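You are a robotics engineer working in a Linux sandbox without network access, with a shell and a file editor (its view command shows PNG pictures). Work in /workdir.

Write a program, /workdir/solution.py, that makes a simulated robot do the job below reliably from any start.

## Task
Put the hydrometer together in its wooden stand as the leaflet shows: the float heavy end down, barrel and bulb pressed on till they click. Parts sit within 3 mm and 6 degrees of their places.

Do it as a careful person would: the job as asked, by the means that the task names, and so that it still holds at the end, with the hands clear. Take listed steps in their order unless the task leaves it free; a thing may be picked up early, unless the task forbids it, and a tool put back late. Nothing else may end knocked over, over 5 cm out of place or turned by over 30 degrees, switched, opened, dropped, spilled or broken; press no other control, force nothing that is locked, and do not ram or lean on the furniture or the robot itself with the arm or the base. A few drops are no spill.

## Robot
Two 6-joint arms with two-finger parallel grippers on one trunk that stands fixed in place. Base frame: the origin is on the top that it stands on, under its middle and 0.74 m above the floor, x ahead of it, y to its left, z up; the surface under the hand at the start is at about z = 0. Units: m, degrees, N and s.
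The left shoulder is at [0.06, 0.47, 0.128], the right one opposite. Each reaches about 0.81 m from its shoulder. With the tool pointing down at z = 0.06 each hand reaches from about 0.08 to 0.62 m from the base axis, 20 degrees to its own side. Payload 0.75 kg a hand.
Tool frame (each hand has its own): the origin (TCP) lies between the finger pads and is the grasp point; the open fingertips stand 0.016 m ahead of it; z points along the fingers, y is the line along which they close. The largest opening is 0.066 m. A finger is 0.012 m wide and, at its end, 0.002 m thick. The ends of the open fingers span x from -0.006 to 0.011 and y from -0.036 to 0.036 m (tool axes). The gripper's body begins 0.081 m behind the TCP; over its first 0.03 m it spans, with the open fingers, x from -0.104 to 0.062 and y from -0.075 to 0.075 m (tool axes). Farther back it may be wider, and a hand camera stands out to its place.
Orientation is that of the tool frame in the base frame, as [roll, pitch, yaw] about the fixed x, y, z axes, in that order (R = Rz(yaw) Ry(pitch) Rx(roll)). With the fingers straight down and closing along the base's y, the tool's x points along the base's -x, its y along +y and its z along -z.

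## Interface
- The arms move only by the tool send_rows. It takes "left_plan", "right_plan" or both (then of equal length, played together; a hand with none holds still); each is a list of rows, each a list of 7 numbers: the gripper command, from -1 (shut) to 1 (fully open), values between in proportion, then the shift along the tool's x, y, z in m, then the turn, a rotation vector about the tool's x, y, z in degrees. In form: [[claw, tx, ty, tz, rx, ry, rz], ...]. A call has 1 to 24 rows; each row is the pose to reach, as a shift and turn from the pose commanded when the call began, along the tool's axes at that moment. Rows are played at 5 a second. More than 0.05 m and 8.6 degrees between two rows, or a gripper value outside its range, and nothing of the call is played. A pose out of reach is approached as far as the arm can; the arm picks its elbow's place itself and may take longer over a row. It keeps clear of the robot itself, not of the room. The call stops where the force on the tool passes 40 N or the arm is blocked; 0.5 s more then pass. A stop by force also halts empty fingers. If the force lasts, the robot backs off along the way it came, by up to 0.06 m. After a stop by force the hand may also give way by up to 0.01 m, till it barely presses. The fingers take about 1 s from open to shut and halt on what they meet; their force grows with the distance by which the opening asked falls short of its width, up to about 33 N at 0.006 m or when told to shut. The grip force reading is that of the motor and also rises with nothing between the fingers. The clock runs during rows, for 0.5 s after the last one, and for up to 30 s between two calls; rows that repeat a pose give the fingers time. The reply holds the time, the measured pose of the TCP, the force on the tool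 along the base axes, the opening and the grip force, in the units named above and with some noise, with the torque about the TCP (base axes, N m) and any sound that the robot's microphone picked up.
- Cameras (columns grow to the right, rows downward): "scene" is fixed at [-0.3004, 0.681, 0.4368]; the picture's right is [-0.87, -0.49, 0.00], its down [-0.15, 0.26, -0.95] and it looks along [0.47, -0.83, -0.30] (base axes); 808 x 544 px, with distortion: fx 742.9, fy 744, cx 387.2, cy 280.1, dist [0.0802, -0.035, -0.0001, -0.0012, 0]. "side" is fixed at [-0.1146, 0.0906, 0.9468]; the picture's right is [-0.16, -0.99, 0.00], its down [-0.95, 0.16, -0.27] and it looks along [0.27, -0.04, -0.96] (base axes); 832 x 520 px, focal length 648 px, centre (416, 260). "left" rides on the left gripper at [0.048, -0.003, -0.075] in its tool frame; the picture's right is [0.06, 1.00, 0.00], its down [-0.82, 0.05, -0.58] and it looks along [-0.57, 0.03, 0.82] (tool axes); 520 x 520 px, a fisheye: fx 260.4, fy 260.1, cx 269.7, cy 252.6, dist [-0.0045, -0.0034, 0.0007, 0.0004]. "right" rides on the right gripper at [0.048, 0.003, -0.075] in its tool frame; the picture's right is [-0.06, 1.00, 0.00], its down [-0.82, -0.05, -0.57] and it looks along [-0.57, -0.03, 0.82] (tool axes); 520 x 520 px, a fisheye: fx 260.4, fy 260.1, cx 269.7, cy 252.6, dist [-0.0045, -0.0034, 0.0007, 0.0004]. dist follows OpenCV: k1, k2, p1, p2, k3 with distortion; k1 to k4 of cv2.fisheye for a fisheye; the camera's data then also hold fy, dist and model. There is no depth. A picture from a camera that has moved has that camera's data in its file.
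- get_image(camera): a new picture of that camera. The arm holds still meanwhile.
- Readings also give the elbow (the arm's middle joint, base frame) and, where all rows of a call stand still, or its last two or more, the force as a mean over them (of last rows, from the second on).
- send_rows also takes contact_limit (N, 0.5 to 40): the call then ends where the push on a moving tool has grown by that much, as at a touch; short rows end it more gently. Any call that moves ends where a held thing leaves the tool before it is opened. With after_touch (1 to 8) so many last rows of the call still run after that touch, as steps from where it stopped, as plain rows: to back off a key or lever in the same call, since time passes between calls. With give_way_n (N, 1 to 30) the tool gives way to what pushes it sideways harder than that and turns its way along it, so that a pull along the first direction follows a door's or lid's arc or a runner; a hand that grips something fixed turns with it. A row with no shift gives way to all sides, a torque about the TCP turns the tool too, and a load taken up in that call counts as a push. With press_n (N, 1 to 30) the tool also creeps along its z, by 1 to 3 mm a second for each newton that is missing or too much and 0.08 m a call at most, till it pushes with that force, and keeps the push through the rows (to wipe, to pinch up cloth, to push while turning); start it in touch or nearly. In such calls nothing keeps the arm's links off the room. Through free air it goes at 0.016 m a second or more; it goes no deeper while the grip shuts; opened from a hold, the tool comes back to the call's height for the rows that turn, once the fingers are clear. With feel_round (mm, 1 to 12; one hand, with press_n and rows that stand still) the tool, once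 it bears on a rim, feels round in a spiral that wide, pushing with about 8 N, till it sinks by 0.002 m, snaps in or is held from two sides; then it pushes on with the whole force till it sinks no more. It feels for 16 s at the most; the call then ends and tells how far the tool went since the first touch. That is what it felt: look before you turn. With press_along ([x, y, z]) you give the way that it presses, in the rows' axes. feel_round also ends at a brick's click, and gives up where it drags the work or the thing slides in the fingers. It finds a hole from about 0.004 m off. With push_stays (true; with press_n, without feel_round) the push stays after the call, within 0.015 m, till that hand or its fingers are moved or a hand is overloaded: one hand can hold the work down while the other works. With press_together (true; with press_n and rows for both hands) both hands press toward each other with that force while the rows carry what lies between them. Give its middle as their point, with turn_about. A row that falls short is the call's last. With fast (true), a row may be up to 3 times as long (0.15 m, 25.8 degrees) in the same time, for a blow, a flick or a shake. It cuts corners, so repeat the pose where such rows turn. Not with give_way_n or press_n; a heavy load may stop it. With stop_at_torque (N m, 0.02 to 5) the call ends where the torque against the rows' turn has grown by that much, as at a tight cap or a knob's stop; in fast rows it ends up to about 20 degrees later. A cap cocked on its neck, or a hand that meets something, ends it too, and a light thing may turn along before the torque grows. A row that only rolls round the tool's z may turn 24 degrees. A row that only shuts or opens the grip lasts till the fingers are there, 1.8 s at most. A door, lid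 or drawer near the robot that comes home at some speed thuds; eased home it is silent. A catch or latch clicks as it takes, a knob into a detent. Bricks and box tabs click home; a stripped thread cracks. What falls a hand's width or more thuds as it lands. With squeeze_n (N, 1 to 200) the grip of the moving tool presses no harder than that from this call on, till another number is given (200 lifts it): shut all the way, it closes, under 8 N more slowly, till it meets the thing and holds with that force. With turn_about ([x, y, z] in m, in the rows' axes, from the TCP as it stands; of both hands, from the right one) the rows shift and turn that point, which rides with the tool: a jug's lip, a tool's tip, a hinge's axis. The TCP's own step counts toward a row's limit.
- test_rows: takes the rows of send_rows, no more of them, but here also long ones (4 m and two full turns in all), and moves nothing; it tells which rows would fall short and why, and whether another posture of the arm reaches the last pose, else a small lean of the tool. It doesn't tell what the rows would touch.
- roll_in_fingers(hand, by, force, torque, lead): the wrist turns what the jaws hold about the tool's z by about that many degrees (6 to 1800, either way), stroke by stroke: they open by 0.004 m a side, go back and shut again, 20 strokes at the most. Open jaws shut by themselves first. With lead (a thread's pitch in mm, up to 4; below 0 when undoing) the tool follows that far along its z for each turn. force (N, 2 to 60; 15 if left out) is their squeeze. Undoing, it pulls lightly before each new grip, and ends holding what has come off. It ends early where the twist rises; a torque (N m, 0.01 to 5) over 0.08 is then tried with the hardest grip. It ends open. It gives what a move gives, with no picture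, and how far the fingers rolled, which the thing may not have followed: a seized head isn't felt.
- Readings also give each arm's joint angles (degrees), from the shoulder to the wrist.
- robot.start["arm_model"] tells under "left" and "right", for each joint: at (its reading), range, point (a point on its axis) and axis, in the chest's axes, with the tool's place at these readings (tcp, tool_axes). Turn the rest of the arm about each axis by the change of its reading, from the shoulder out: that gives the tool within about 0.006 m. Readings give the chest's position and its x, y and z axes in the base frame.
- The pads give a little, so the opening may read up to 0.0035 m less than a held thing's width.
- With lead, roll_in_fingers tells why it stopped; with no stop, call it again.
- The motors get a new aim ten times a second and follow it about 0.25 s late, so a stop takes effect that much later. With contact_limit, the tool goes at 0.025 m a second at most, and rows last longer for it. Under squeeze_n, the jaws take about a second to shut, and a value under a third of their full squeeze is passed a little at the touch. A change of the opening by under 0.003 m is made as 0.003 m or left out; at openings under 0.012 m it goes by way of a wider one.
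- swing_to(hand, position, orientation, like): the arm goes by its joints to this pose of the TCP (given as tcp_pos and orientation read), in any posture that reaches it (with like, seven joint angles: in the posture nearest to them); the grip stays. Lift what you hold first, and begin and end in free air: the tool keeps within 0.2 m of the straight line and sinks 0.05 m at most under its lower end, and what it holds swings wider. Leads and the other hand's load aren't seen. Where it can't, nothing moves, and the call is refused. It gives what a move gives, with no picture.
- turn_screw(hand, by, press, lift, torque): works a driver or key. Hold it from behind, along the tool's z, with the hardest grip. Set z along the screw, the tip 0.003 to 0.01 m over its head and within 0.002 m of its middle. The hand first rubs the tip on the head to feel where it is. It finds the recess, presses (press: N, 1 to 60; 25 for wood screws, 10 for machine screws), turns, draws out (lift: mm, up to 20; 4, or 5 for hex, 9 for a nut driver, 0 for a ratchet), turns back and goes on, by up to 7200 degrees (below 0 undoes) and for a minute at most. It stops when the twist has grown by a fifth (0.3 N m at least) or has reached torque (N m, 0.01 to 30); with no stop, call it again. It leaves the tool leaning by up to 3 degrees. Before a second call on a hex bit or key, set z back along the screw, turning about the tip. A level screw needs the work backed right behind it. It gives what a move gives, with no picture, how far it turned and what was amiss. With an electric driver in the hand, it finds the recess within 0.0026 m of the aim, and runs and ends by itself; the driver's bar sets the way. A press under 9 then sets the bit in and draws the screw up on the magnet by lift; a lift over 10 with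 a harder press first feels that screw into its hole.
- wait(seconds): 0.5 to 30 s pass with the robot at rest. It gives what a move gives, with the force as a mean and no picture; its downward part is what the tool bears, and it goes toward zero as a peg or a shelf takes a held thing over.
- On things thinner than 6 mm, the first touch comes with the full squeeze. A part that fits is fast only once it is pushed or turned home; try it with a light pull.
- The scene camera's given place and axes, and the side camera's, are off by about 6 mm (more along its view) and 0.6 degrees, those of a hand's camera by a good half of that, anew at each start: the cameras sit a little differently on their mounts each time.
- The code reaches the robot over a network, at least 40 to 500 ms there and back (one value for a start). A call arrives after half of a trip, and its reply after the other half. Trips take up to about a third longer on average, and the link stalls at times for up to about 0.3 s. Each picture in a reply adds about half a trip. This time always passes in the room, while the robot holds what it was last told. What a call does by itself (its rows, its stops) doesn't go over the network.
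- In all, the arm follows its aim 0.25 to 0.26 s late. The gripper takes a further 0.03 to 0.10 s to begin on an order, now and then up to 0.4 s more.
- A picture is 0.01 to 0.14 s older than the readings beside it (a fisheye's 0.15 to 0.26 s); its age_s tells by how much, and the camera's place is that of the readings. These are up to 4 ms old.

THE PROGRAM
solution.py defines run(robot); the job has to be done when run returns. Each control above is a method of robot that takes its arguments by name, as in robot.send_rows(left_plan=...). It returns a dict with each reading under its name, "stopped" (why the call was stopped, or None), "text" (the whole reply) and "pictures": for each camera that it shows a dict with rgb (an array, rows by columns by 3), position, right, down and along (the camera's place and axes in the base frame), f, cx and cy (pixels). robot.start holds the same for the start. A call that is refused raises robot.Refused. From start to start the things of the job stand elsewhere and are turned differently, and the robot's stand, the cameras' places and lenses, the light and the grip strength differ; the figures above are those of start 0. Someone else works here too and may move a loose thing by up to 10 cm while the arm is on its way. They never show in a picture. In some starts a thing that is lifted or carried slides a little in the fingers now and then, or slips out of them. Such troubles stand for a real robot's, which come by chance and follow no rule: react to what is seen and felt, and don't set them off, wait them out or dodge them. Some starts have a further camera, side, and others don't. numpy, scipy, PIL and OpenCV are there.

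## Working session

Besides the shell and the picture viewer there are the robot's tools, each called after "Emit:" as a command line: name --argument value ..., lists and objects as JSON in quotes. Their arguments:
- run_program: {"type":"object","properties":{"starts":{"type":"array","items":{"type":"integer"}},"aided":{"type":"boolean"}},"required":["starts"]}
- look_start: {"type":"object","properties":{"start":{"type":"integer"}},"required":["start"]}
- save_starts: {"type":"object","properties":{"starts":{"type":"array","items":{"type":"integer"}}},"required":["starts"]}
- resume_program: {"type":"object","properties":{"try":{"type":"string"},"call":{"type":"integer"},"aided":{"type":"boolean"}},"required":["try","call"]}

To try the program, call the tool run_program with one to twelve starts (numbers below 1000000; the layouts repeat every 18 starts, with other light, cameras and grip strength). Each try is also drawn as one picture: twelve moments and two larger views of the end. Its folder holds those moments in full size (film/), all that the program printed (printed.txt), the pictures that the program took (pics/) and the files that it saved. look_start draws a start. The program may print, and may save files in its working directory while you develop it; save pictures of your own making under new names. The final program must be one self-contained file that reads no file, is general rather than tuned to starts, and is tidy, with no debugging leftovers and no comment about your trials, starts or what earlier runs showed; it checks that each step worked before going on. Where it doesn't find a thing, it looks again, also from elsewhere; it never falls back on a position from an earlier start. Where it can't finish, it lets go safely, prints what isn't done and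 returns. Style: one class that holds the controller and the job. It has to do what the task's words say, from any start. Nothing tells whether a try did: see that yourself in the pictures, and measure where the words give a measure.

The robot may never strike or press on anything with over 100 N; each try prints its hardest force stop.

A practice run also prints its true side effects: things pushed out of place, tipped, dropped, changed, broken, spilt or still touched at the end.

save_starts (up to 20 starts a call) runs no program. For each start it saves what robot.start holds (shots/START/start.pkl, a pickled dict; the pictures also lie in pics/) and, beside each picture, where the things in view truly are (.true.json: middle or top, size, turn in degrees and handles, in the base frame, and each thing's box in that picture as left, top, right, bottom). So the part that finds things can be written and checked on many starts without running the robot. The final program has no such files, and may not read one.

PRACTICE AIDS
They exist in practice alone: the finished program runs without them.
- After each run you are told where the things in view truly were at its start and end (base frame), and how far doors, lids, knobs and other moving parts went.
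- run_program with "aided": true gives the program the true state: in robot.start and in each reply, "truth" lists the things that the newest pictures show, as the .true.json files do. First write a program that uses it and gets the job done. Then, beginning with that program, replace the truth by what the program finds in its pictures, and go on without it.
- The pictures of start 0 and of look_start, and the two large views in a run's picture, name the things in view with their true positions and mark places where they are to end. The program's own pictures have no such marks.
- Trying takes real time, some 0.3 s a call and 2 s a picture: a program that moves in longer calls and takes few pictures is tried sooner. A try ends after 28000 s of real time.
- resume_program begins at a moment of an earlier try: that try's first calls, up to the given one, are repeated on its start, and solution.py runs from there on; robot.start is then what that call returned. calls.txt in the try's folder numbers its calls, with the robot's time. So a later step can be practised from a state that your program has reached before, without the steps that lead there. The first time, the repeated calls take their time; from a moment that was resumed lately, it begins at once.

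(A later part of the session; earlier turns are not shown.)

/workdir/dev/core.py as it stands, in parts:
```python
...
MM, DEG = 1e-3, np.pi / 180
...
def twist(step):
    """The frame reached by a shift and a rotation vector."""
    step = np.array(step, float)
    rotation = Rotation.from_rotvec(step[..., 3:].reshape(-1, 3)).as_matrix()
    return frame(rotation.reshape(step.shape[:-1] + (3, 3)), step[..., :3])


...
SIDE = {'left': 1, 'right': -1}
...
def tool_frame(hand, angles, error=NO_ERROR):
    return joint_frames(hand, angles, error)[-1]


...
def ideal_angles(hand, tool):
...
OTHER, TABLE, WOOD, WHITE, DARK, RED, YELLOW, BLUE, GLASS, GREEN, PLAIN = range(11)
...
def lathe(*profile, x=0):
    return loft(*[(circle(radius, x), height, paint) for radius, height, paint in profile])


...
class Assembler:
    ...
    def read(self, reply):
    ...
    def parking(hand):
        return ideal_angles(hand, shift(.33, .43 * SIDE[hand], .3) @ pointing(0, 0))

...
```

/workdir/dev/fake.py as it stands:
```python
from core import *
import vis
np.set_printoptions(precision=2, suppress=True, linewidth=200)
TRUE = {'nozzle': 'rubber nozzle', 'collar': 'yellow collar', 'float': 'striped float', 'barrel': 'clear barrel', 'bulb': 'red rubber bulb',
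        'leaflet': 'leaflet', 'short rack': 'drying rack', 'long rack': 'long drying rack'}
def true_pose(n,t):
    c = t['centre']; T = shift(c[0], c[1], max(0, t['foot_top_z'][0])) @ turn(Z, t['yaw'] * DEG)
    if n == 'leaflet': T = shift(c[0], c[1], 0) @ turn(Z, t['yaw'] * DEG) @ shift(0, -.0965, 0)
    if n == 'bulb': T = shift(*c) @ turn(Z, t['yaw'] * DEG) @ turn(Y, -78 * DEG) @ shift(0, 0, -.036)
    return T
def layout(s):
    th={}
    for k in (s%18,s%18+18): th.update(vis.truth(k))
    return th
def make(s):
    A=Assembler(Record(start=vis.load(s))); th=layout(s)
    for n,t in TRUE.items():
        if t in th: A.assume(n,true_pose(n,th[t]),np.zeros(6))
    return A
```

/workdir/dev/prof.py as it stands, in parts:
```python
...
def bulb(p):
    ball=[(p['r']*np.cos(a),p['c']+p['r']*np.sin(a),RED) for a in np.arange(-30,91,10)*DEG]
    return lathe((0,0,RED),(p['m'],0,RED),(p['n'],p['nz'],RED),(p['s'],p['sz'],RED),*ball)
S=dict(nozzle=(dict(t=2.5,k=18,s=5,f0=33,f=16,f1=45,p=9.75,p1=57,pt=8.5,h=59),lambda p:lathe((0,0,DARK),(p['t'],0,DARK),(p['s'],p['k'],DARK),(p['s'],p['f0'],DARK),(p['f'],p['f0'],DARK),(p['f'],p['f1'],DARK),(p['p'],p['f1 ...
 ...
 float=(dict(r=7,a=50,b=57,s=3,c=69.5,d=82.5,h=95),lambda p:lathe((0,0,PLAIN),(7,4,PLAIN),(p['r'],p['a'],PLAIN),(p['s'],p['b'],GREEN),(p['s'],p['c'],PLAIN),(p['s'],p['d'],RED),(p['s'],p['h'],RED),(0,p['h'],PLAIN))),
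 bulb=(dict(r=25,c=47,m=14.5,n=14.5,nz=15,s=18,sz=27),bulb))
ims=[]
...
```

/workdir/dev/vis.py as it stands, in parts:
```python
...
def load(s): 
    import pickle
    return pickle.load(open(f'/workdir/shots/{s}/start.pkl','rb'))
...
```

View /workdir/v/a.png

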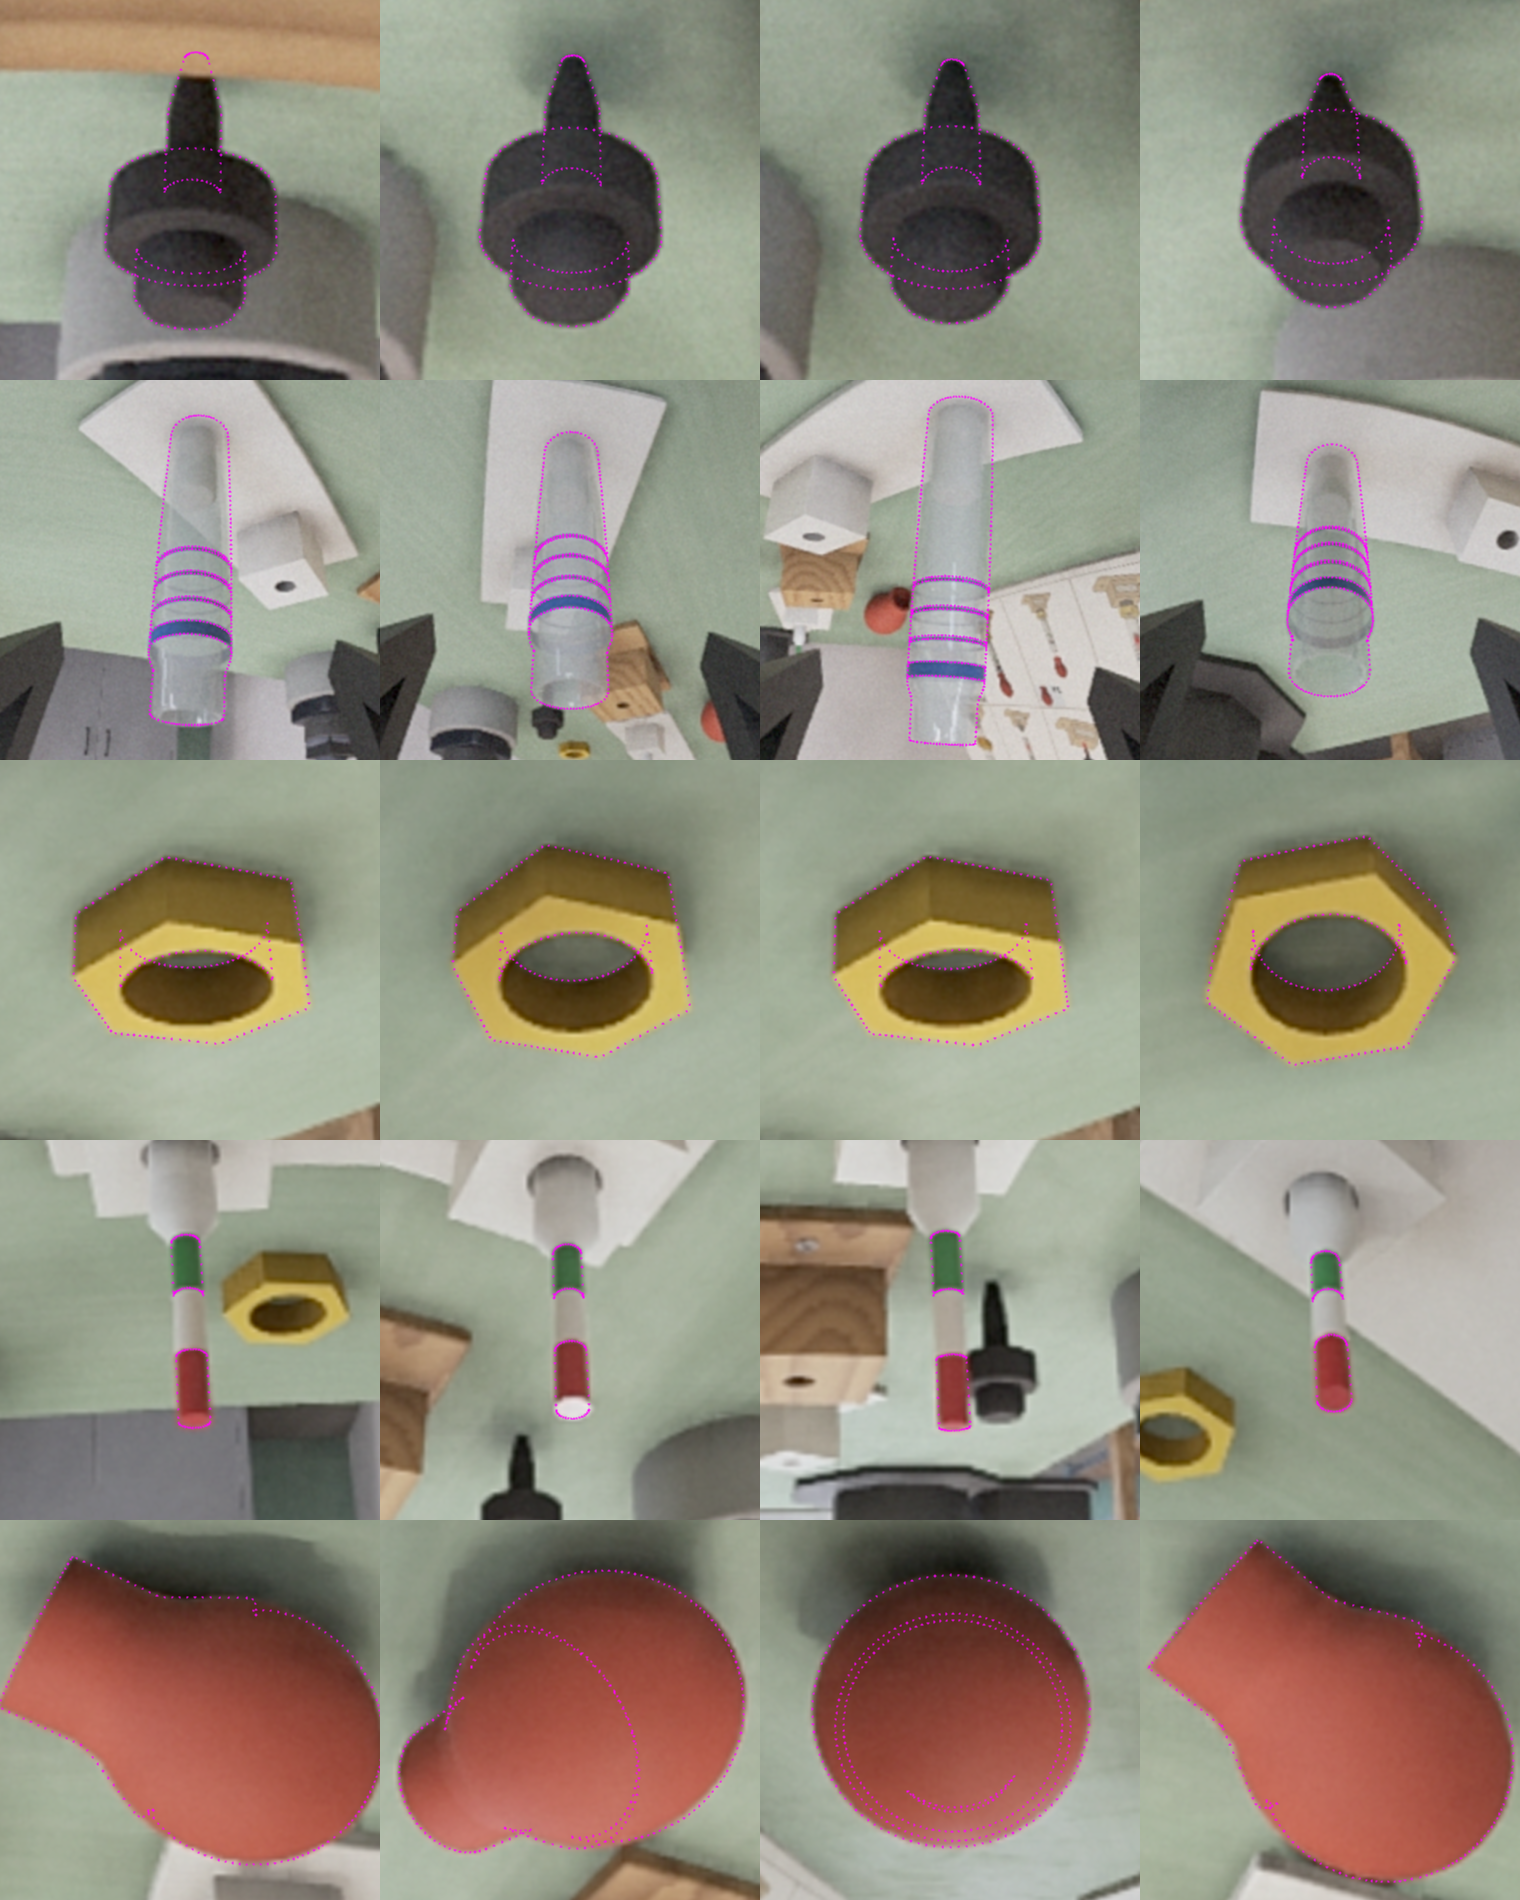

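```bash
cd /workdir/dev; python - <<'E'
s=open('prof.py').read()
s=s.replace("""    ball=[(p['r']*np.cos(a),p['c']+p['r']*np.sin(a),RED) for a in np.arange(-30,91,10)*DEG]
    return lathe((0,0,RED),(p['m'],0,RED),(p['n'],p['nz'],RED),(p['s'],p['sz'],RED),*ball)""","""    ball=[(p['r']*np.cos(a),p['c']+p['v']*np.sin(a),RED) for a in np.arange(-20,91,10)*DEG]
    return lathe((0,0,RED),(p['m'],0,RED),*[(p['r%d'%z],z,RED) for z in (8,16,20,25,30)],*ball)""")
s=s.replace("dict(r=25,c=47,m=14.5,n=14.5,nz=15,s=18,sz=27)","dict(r=25,v=26,c=45,m=15.4,r8=15.4,r16=15.6,r20=16.5,r25=19,r30=22)")
open('prof.py','w').write(s)
E
python prof.py bulb; cat > /tmp/t.py <<'E'
import sys; sys.path.insert(0,'/workdir/dev')
from fake import *; import pickle
D=pickle.load(open('/workdir/runs/012_start0/rec.pkl','rb'))
A=Assembler(Record(start=D['start'])); aim={h:tool_frame(h,A.arms[h].angles) for h in SIDE}; prev={}
for i,(n,k,r) in enumerate(D['calls']):
    if n=='get_image': continue
    A.read(r)
    if n=='swing_to': h=k['hand']; aim[h]=tool_frame(h,A.parking(h))
    else:
        h='left' if 'left_plan' in k else 'right'; row=np.array(k[h+'_plan'][-1]); aim[h]=aim[h]@twist(np.r_[row[1:4],row[4:]*DEG])
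    qa=ideal_angles(h,aim[h]); q=A.arms[h].angles
    if h in prev and h=='left' and 30<i<66: print(i,len(k.get(h+'_plan',[])),'daim',(qa-prev[h][0])/DEG,'dq',(q-prev[h][1])/DEG,'lag',(qa-q)/DEG)
    prev[h]=qa,q
print(q/DEG)
E
python /tmp/t.py
```

```text
bulb {'r': 25.03, 'v': 29.01, 'c': 46.47, 'm': 2.22, 'r8': 24.61, 'r16': 15.02, 'r20': 15.88, 'r25': 16.95, 'r30': 20.66} [273.1  -57.59  17.01] [-0.28 -0.94  0.19] med 0.10505395974939946
31 11 daim [-23.69  21.96 -12.02  28.23   2.68  34.04] dq [-23.78  22.2  -12.31  27.92   2.89  33.74] lag [ 0.01 -0.19 -0.66  0.11  0.13  0.39]
33 3 daim [-2.65  7.69 -6.18 -1.55 -2.24 -2.88] dq [-2.64  7.52 -6.02 -1.35 -2.05 -2.46] lag [-0.   -0.02 -0.82 -0.09 -0.06 -0.03]
34 8 daim [ -6.42  15.99 -20.5  -21.04  -4.46 -48.77] dq [ -6.4   16.24 -20.86 -20.72  -4.12 -48.9 ] lag [-0.02 -0.27 -0.47 -0.42 -0.39  0.1 ]
35 3 daim [ 0.98  1.29 -1.62  0.62  1.08  0.7 ] dq [ 1.02  1.27 -1.41  0.17  0.42  0.75] lag [-0.06 -0.25 -0.69  0.03  0.26  0.05]
36 2 daim [-0.5  -1.25 -0.07 -0.5   0.16 -0.48] dq [-0.5   0.02 -0.61 -0.22  0.7  -0.46] lag [-0.06 -1.52 -0.15 -0.24 -0.28  0.03]
37 2 daim [ 0.4  -0.1   1.12  0.61 -0.82  0.4 ] dq [ 0.36 -0.04  1.38  0.38 -1.18  0.41] lag [-0.03 -1.59 -0.42 -0.02  0.08  0.02]
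38 2 daim [-0.42 -0.07 -1.31 -0.62  0.88 -0.45] dq [-0.29 -0.03 -0.73 -0.26  0.67 -0.09] lag [-0.16 -1.63 -1.   -0.38  0.29 -0.35]
39 2 daim [ 0.35  0.   -0.12  0.53 -0.   -0.16] dq [ 0.09 -0.03 -0.48  0.34  0.21 -0.61] lag [ 0.1  -1.6  -0.64 -0.19  0.08  0.1 ]
40 3 daim [-0.48 -2.4   5.83 -0.74 -2.89  1.58] dq [-0.38 -2.21  5.46 -0.44 -2.83  1.69] lag [ 0.   -1.78 -0.27 -0.49  0.02 -0.01]
41 2 daim [ 0.42 -0.15 -0.97  0.55  0.71 -0.44] dq [ 0.35 -0.2  -0.27 -0.03  0.24 -0.09] lag [ 0.07 -1.73 -0.98  0.1   0.49 -0.36]
42 2 daim [-0.39  1.23  0.    0.12  0.11 -0.14] dq [-0.33 -0.03 -0.19  0.47  0.27 -0.33] lag [ 0.   -0.47 -0.79 -0.26  0.33 -0.17]
43 2 daim [ 0.4   0.08  0.78 -0.71 -0.6   0.41] dq [ 0.34  0.02  0.26 -0.65 -0.2   0.22] lag [ 0.06 -0.42 -0.27 -0.31 -0.07  0.03]
44 2 daim [-0.4   0.06 -0.86  0.68  0.52  0.  ] dq [-0.23  0.05 -0.44  0.48  0.17 -0.05] lag [-0.11 -0.41 -0.69 -0.12  0.28  0.08]
45 2 daim [-0.35 -2.01  1.46 -0.67  0.   -0.77] dq [-0.23 -0.33  0.48 -0.18  0.3  -0.47] lag [-0.22 -2.09  0.29 -0.61 -0.02 -0.22]
46 2 daim [-0.09 -0.48  0.32 -0.07 -0.62 -0.  ] dq [-0.06 -0.76  0.82 -0.35 -0.54 -0.09] lag [-0.26 -1.81 -0.2  -0.33 -0.1  -0.13]
47 2 daim [ 0.    1.37 -1.1   0.67  0.65  0.3 ] dq [-0.12  0.03 -0.96  0.53  0.42  0.1 ] lag [-0.13 -0.46 -0.34 -0.19  0.13  0.07]
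48 2 daim [ 0.27  0.26  1.08 -0.65 -0.61  0.  ] dq [ 0.1   0.39  0.26 -0.51 -0.1   0.  ] lag [ 0.03 -0.6   0.47 -0.33 -0.38  0.07]
49 2 daim [ 0.   -1.28  0.2   0.66 -0.08  0.  ] dq [-0.03 -0.02  0.21  0.44 -0.05  0.02] lag [ 0.07 -1.86  0.46 -0.11 -0.41  0.05]
50 3 daim [-0.41  3.73 -4.95 -0.61  1.73 -1.13] dq [-0.18  2.2  -3.8  -0.19  1.2  -0.91] lag [-0.16 -0.33 -0.69 -0.53  0.12 -0.18]
51 2 daim [ 0.3   0.33 -0.36  0.    0.    0.33] dq [ 0.07  0.52 -0.74 -0.1   0.21 -0.03] lag [ 0.08 -0.52 -0.31 -0.43 -0.09  0.17]
52 2 daim [ 0.   -1.32  1.03  0.5  -0.6   0.07] dq [-0.02 -0.05  0.71  0.04 -0.32  0.39] lag [ 0.09 -1.79  0.    0.03 -0.37 -0.15]
53 2 daim [ 0.   -0.15 -1.    0.07  0.58 -0.49] dq [ 0.06 -0.05 -0.32  0.38  0.08 -0.58] lag [ 0.03 -1.9  -0.68 -0.28  0.14 -0.06]
54 2 daim [-0.28 -0.1   0.   -0.68  0.06  0.46] dq [-0.03  0.01 -0.27 -0.64  0.28  0.31] lag [-0.23 -2.   -0.41 -0.32 -0.08  0.09]
55 3 daim [ 1.25 -1.42  1.41  0.88  1.07  0.4 ] dq [ 0.78 -1.81  1.48  0.56  0.33  0.4 ] lag [ 0.24 -1.62 -0.47 -0.01  0.65  0.08]
56 2 daim [ 0.17  1.43 -1.25 -0.53  0.65  0.  ] dq [ 0.15  0.03 -0.49 -0.11  0.68  0.  ] lag [ 0.26 -0.22 -1.23 -0.43  0.62  0.08]
57 2 daim [ 0.    0.35 -0.27  0.5   0.   -0.  ] dq [ 0.1   0.15 -0.29  0.    0.06  0.01] lag [ 0.17 -0.02 -1.21  0.07  0.56  0.07]
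58 2 daim [-0.28  0.2   0.    0.06 -0.52  0.  ] dq [ 0.    0.4  -0.36  0.    0.03 -0.04] lag [-0.12 -0.21 -0.85  0.12  0.01  0.11]
59 2 daim [-0.08 -1.32  1.03  0.05 -0.12  0.  ] dq [-0.16  0.03  0.36  0.43  0.05  0.02] lag [-0.04 -1.56 -0.18 -0.26 -0.16  0.09]
61 24 daim [  46.77  -40.61   17.73   27.23   14.71 -112.49] dq [  46.61  -41.27   17.92   26.99   14.08 -112.11] lag [ 0.13 -0.89 -0.36 -0.02  0.47 -0.29]
62 2 daim [ 1.94 -1.69  0.74  1.13  0.59 -4.68] dq [ 2.18 -1.6   0.67  1.16  0.67 -4.68] lag [-0.11 -0.99 -0.29 -0.04  0.39 -0.28]
[  59.26   37.53   57.2    27.68   94.92 -103.15]
```

```bash
cd /workdir; ls; ls src dev runs; wc -l src/*.py dev/*.py
```

```text
dev
pics
runs
shots
solution.py
src
start0
v
dev:
__pycache__
basic.py
build.py
col.py
collect.py
core.py
fake.py
fing.py
fing2.py
fing3.py
fit1.py
fit2.py
kid.py
kid2.py
kin.py
plot.py
prof.py
rec.py
vis.py

runs:
003_start0
004_start0
004_start2
005_start0
006_start0
007_start0
008_start0
008_start6
009_start0
010_start0
011_start0
012_start0

src:
a_geometry.py
b_shapes.py
c_vision.py
d_class.py
   158 src/a_geometry.py
   104 src/b_shapes.py
   176 src/c_vision.py
   414 src/d_class.py
    42 dev/basic.py
     5 dev/build.py
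    24 dev/col.py
    40 dev/collect.py
   852 dev/core.py
    19 dev/fake.py
    25 dev/fing.py
    16 dev/fing2.py
    52 dev/fing3.py
    46 dev/fit1.py
    71 dev/fit2.py
    17 dev/kid.py
    32 dev/kid2.py
    44 dev/kin.py
    23 dev/plot.py
    45 dev/prof.py
    28 dev/rec.py
   161 dev/vis.py
  2394 total
```

```bash
cd /workdir; cat src/a_geometry.py src/b_shapes.py
```

```text
"""Assembles the hydrometer in its stand: nozzle, barrel, collar, float, bulb.

The hand cameras are the only source of places. Outlines of simple models are fitted to each picture, and one
Kalman filter holds the poses of all things together with the errors of the arms and of the camera mounts.
Lengths are in metres and angles in radians, except in the shape tables, which are in millimetres.
"""
from types import SimpleNamespace as Record

import cv2
import numpy as np
from scipy.spatial.transform import Rotation

MM, DEG = 1e-3, np.pi / 180
X, Y, Z = 0, 1, 2


# ---------------------------------------------------------------- rigid frames (all take stacks of frames)

def frame(rotation, place=(0, 0, 0)):
    rotation, place = np.asarray(rotation), np.asarray(place)
    result = np.zeros(np.broadcast_shapes(rotation.shape[:-2], place.shape[:-1]) + (4, 4))
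    result[..., :3, :3], result[..., :3, 3], result[..., 3, 3] = rotation, place, 1
    return result


def shift(x, y, z):
    return frame(np.eye(3), np.stack(np.broadcast_arrays(x, y, z), -1))


def turn(axis, angle):
    result = np.tile(np.eye(4), np.shape(angle) + (1, 1))
    i, j = (axis + 1) % 3, (axis + 2) % 3
    result[..., i, i] = result[..., j, j] = np.cos(angle)
    result[..., j, i], result[..., i, j] = np.sin(angle), -np.sin(angle)
    return result


def twist(step):
    """The frame reached by a shift and a rotation vector."""
    step = np.array(step, float)
    rotation = Rotation.from_rotvec(step[..., 3:].reshape(-1, 3)).as_matrix()
    return frame(rotation.reshape(step.shape[:-1] + (3, 3)), step[..., :3])


def untwist(pose):
    rotation = Rotation.from_matrix(pose[..., :3, :3].reshape(-1, 3, 3)).as_rotvec()
    return np.concatenate([pose[..., :3, 3], rotation.reshape(pose.shape[:-2] + (3,))], -1)


def inverse(pose):
    back = pose[..., :3, :3].swapaxes(-1, -2)
    return frame(back, -(back @ pose[..., :3, 3:])[..., 0])


def apply(pose, points):
    return points @ pose[..., :3, :3].swapaxes(-1, -2) + pose[..., None, :3, 3]


def length(vectors):
    return np.sqrt((vectors * vectors).sum(-1))


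def unit(vectors):
    return vectors / (length(vectors)[..., None] + 1e-12)


def spread(*sizes):
    """Six sizes of a small motion, from three in millimetres and three in degrees."""
    return np.array(sizes) * [MM, MM, MM, DEG, DEG, DEG]


def pointing(azimuth, lean):
    """Tool axes with the fingers leaning from straight down toward an azimuth, the camera on the low side."""
    return turn(Z, azimuth) @ turn(Y, np.pi - lean)


# ---------------------------------------------------------------- the arms

SIDE = {'left': 1, 'right': -1}
UPPER_ARM, ELBOW_OFFSET, FOREARM, HAND = .3, .05955, .3, .1998
OPENING = .066
STIFFNESS = np.array([43, 265, 227, 10.4, 37, 10.4])
FRICTION = np.array([.15, .6, .4, .25, .25, .15]) * DEG
OFFSET, PLAY, BASE, LINKS, MOUNT = slice(0, 6), slice(6, 12), slice(12, 18), slice(18, 21), slice(21, 27)
ARM_DOUBT = np.r_[np.array([1, 1, 1, 2, 2.5, 3.5]) * DEG, np.array([.08, .08, .1, .15, .15, .15]) * DEG,
                  spread(5, 4, 4, .4, .4, 0), np.ones(3) * MM, spread(3.5, 3.5, 3.5, .25, .25, .25)]
NO_ERROR = np.zeros(len(ARM_DOUBT))


def joint_frames(hand, angles, error=NO_ERROR):
    """Frames of the waist, shoulder, elbow, forearm roll, wrist pitch and tool."""
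    q = np.moveaxis(angles + error[..., OFFSET] + error[..., PLAY], -1, 0)
    upper, fore, last = np.moveaxis(error[..., LINKS], -1, 0)
    waist = shift(.06, .47 * SIDE[hand], .128) @ twist(error[..., BASE]) @ turn(Z, q[0])
    shoulder = waist @ turn(Y, q[1])
    elbow = shoulder @ shift(ELBOW_OFFSET, 0, UPPER_ARM + upper) @ turn(Y, q[2])
    roll = elbow @ shift(0, 0, FOREARM + fore) @ turn(Z, q[3])
    pitch = roll @ turn(Y, q[4])
    return waist, shoulder, elbow, roll, pitch, pitch @ turn(Z, q[5]) @ shift(0, 0, HAND + last)


def tool_frame(hand, angles, error=NO_ERROR):
    return joint_frames(hand, angles, error)[-1]


def jacobian(hand, angles):
    """Motion of the tool, in base axes, for a turn of each joint."""
    frames = joint_frames(hand, angles)
    axes = np.array([pose[:3, axis] for pose, axis in zip(frames, (Z, Y, Y, Z, Y, Z))])
    levers = frames[-1][:3, 3] - np.array([pose[:3, 3] for pose in frames])
    return np.c_[np.cross(axes, levers), axes].T


def ideal_angles(hand, tool):
    wrist = tool[..., :3, 3] - HAND * tool[..., :3, Z] - [.06, .47 * SIDE[hand], .128]
    upper, crook = np.hypot(UPPER_ARM, ELBOW_OFFSET), np.arctan2(ELBOW_OFFSET, UPPER_ARM)
    bend = np.arccos(np.clip((length(wrist) ** 2 - upper ** 2 - FOREARM ** 2) / (2 * upper * FOREARM), -1, 1))
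    waist = np.arctan2(wrist[..., Y], wrist[..., X])
    shoulder = (np.arctan2(length(wrist[..., :2]), wrist[..., Z]) - crook
                - np.arctan2(FOREARM * np.sin(bend), upper + FOREARM * np.cos(bend)))
    rest = turn(Y, -shoulder - bend - crook) @ turn(Z, -waist) @ tool
    return np.stack([waist, shoulder, bend + crook, np.arctan2(rest[..., 1, 2], rest[..., 0, 2]),
                     np.arccos(np.clip(rest[..., 2, 2], -1, 1)), np.arctan2(rest[..., 2, 1], -rest[..., 2, 0])], -1)


def joint_room(hand, angles):
    """How far the joint nearest to the end of its useful range is from it."""
    q = angles * [-SIDE[hand], 1, 1, 1, 1, 1]
    low, high = np.array([[-25, -60, 22, -150, 15, -170], [75.5, 68, 165, 150, 123, 170]]) * DEG
    return np.minimum(q - low, high - q).min(-1)


def camera_mount(hand):
    side = SIDE[hand]
    return camera_frame(dict(right=[.0598 * side, .9982, 0], down=[-.8165, .049 * side, -.5752],
                             along=[-.5742, .0343 * side, .818], position=[.048, -.003 * side, -.075]))


def along(start, end, count):
    return np.linspace(start, end, count) * MM


def finger_balls(opening):
    """Balls (x, y, z, radius) on the skin of both fingers, in tool axes."""
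    cuts = np.array([[-1.5, 8.5, 2, 16.5], [-4.5, 10, 5.5, 8], [-7.5, 11.5, 9, 0], [-12, 14, 14, -12],
                     [-16, 17, 20, -25], [-22, 30, 30, -40], [-28, 38, 42, -55], [-32, 40, 44, -70]]) * MM
    return np.array([(x, side * (opening / 2 + y), z, 1.5 * MM) for low, high, thick, z in cuts
                     for x in (low, (low + high) / 2, high) for y in (0, thick) for side in (-1, 1)])


HAND_BALLS = np.concatenate([
    along((-22, -68, -94, 20), (-22, 68, -94, 20), 7), along((15, -68, -94, 20), (15, 68, -94, 20), 7),
    along((50, 0, -80, 22), (45, 0, -105, 22), 2), along((0, 0, -130, 48), (0, 0, -215, 48), 4),
    along((-55, 0, -140, 35), (-100, 0, -125, 40), 3)])
FOREARM_BALLS = np.r_[along((0, 0, 40, 45), (0, 0, 290, 38), 7), along((0, -35, -10, 45), (0, 35, -10, 45), 2)]
UPPER_ARM_BALLS = along((0, 0, 150, 35), (0, 0, 300, 40), 3)
FINGER_OUTLINE = np.array([[16.62, 19.6, -25], [7.91, 2.12, 17.27], [8.33, .17, 16.36], [-1.46, .01, 16.05],
                           [-21.12, 5.41, -39]]) * MM


# ---------------------------------------------------------------- shapes of the things

OTHER, TABLE, WOOD, WHITE, DARK, RED, YELLOW, BLUE, GLASS, GREEN, PLAIN = range(11)
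AROUND = np.arange(36) * 10 * DEG


def circle(radius, x=0):
    return np.c_[np.cos(AROUND) * radius + x, np.sin(AROUND) * radius]


def polygon(corners, x=0):
    corners = np.array(corners, float)
    steps = np.arange(0, 1, len(corners) / len(AROUND))[:len(AROUND) // len(corners), None]
    return np.concatenate([a + (b - a) * steps for a, b in zip(corners, np.roll(corners, -1, 0))]) + [x, 0]


def loft(*rings):
    """A closed surface through rings (outline, height, paint up to the next ring): up the outside, then inward."""
    points, paints = [], []
    for (outline, height, paint), (next_outline, next_height, _) in zip(rings, rings[1:]):
        a, b = np.c_[outline, np.full(len(AROUND), height)], np.c_[next_outline, np.full(len(AROUND), next_height)]
        count = int(length(b - a).min() // 16) + 1
        points += list(np.linspace(a, b, count + 1)[:-1])
        paints += [paint] * count
    return Record(points=np.array(points + [b]) * MM, paints=np.array(paints))


def lathe(*profile, x=0):
    return loft(*[(circle(radius, x), height, paint) for radius, height, paint in profile])


def block(width, depth, low, high, paint, x=0, hole=0):
    """Only the top has a dependable colour; the sides may be lit or in shade."""
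    edge = polygon(np.array([(1, -1), (1, 1), (-1, 1), (-1, -1)]) * (width / 2, depth / 2), x)
    rings = [(edge, low, PLAIN), (edge, high, paint), (np.roll(circle(hole, x), 4, 0), high, PLAIN)]
    return loft(*rings, *[(circle(0, x), high - .01, PLAIN)] * bool(hole))


def box(width, depth, low, high, x=0, y=0):
    return Record(pose=shift(x * MM, y * MM, (low + high) / 2 * MM), round=False,
                  half=np.array([width, depth, high - low]) / 2 * MM)


def drum(radius, low, high, x=0, y=0):
    return Record(pose=shift(x * MM, y * MM, (low + high) / 2 * MM), round=True,
                  half=np.array([radius, (high - low) / 2]) * MM)


def placed(pose, solids):
    return [Record(pose=pose @ solid.pose, round=solid.round, half=solid.half) for solid in solids]


def distance(solids, points):
    """Signed distance of points from the nearest of the solids."""
    nearest = np.full(points.shape[:-1], np.inf, np.float32)
    for solid in solids:
        back = inverse(solid.pose).astype(np.float32)
        x, y, z = np.abs(back[:3, :3] @ points.reshape(-1, 3).T.astype(np.float32) + back[:3, 3:])
        beyond = np.array([np.hypot(x, y), z] if solid.round else [x, y, z]) - solid.half[:, None].astype(np.float32)
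        away = np.sqrt((np.maximum(beyond, 0) ** 2).sum(0)) + np.minimum(beyond.max(0), 0)
        nearest = np.minimum(nearest, away.reshape(nearest.shape))
    return nearest


HEXAGON = polygon(circle(21)[::6])
BALL = [(25 * np.cos(a), 47 + 25 * np.sin(a), RED) for a in np.arange(-40, 91, 10) * DEG]
SHEET_SLOPE = 54 * DEG
SHEET = block(420, 325, -2, 0, WHITE)
SHEET_POSE = turn(X, SHEET_SLOPE) @ shift(0, .1625, 0)
MODELS = {
    'stand': Record(paint=WOOD, meshes=[block(120, 70, 0, 8, WOOD), block(60, 60, 8, 45, WOOD, hole=5.85)],
                    solids=[box(120, 70, 0, 8), box(60, 60, 0, 45)]),
    'short rack': Record(paint=WHITE, meshes=[block(170, 80, 0, 8, WHITE)],
                         solids=[box(170, 80, 0, 8), box(40, 40, 0, 46, 45), box(40, 40, 0, 46, -45)]),
    'long rack': Record(paint=WHITE, meshes=[block(240, 80, 0, 8, WHITE)],
                        solids=[box(240, 80, 0, 8), box(40, 40, 0, 41, 85), box(40, 40, 0, 41, -85)]),
    'leaflet': Record(paint=WHITE, solids=placed(SHEET_POSE, [box(440, 345, -40, 8)]) + [box(430, 90, 0, 170, y=165)],
                      meshes=[Record(points=apply(SHEET_POSE, SHEET.points), paints=SHEET.paints)]),
    'nozzle': Record(paint=DARK, solids=[drum(5.5, 0, 35), drum(16, 35, 47), drum(10, 47, 59)], meshes=[lathe(
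        (0, 0, DARK), (3, 0, DARK), (5.5, 15, DARK), (5.5, 35, DARK), (16, 35, DARK), (16, 47, DARK), (10, 47, DARK),
        (10, 59, DARK), (0, 59, DARK))]),
    'barrel': Record(paint=BLUE, solids=[drum(13.5, 0, 135)], meshes=[lathe(
        (0, 0, GLASS), (13.5, 0, GLASS), (13.5, 100, BLUE), (13.5, 104, GLASS), (13.5, 119, GLASS), (11, 119, GLASS),
        (11, 135, GLASS), (0, 135, GLASS))]),
    'collar': Record(paint=YELLOW, solids=[drum(20, 0, 14)], meshes=[loft(
        (circle(14), 0, YELLOW), (HEXAGON, 0, YELLOW), (HEXAGON, 14, YELLOW), (circle(14), 14, YELLOW),
        (circle(14), 0, YELLOW))]),
    'float': Record(paint=RED, solids=[drum(7, 0, 52), drum(3, 52, 95)], meshes=[lathe(
        (0, 0, PLAIN), (7, 4, PLAIN), (7, 48, PLAIN), (3, 53, GREEN), (3, 67, PLAIN), (3, 81, RED), (3, 95, RED),
        (0, 95, RED))]),
    'bulb': Record(paint=RED, solids=[drum(14, 0, 25), drum(23, 25, 70)], meshes=[lathe(
        (0, 0, RED), (14, 0, RED), (14, 18, RED), *BALL)]),
}
FIXTURES = ('stand', 'short rack', 'long rack', 'leaflet')
PARTS = ('nozzle', 'barrel', 'collar', 'float', 'bulb')
MAST = ([drum(50, 0, 55), drum(45, 0, 105), box(240, 300, 540, 800, -130)]
        + placed(shift(0, 0, .09) @ turn(Y, -14 * DEG), [drum(26, 0, 560)]))
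ARM_FEET = [solid for y in (470, -470) for solid in (drum(112, 0, 25, 60, y), drum(62, 0, 170, 60, y),
                                                     box(130, 100, 0, 70, -75, y))]
ROOM = [box(3000, 3000, -200, 0), box(3000, 200, 0, 2000, y=700), box(3000, 200, 0, 2000, y=-700),
        box(200, 3000, 0, 2000, x=740), box(200, 3000, 0, 2000, x=-420)]
WORKPLACE = np.array([[-.08, -.46], [.46, .46]])
```

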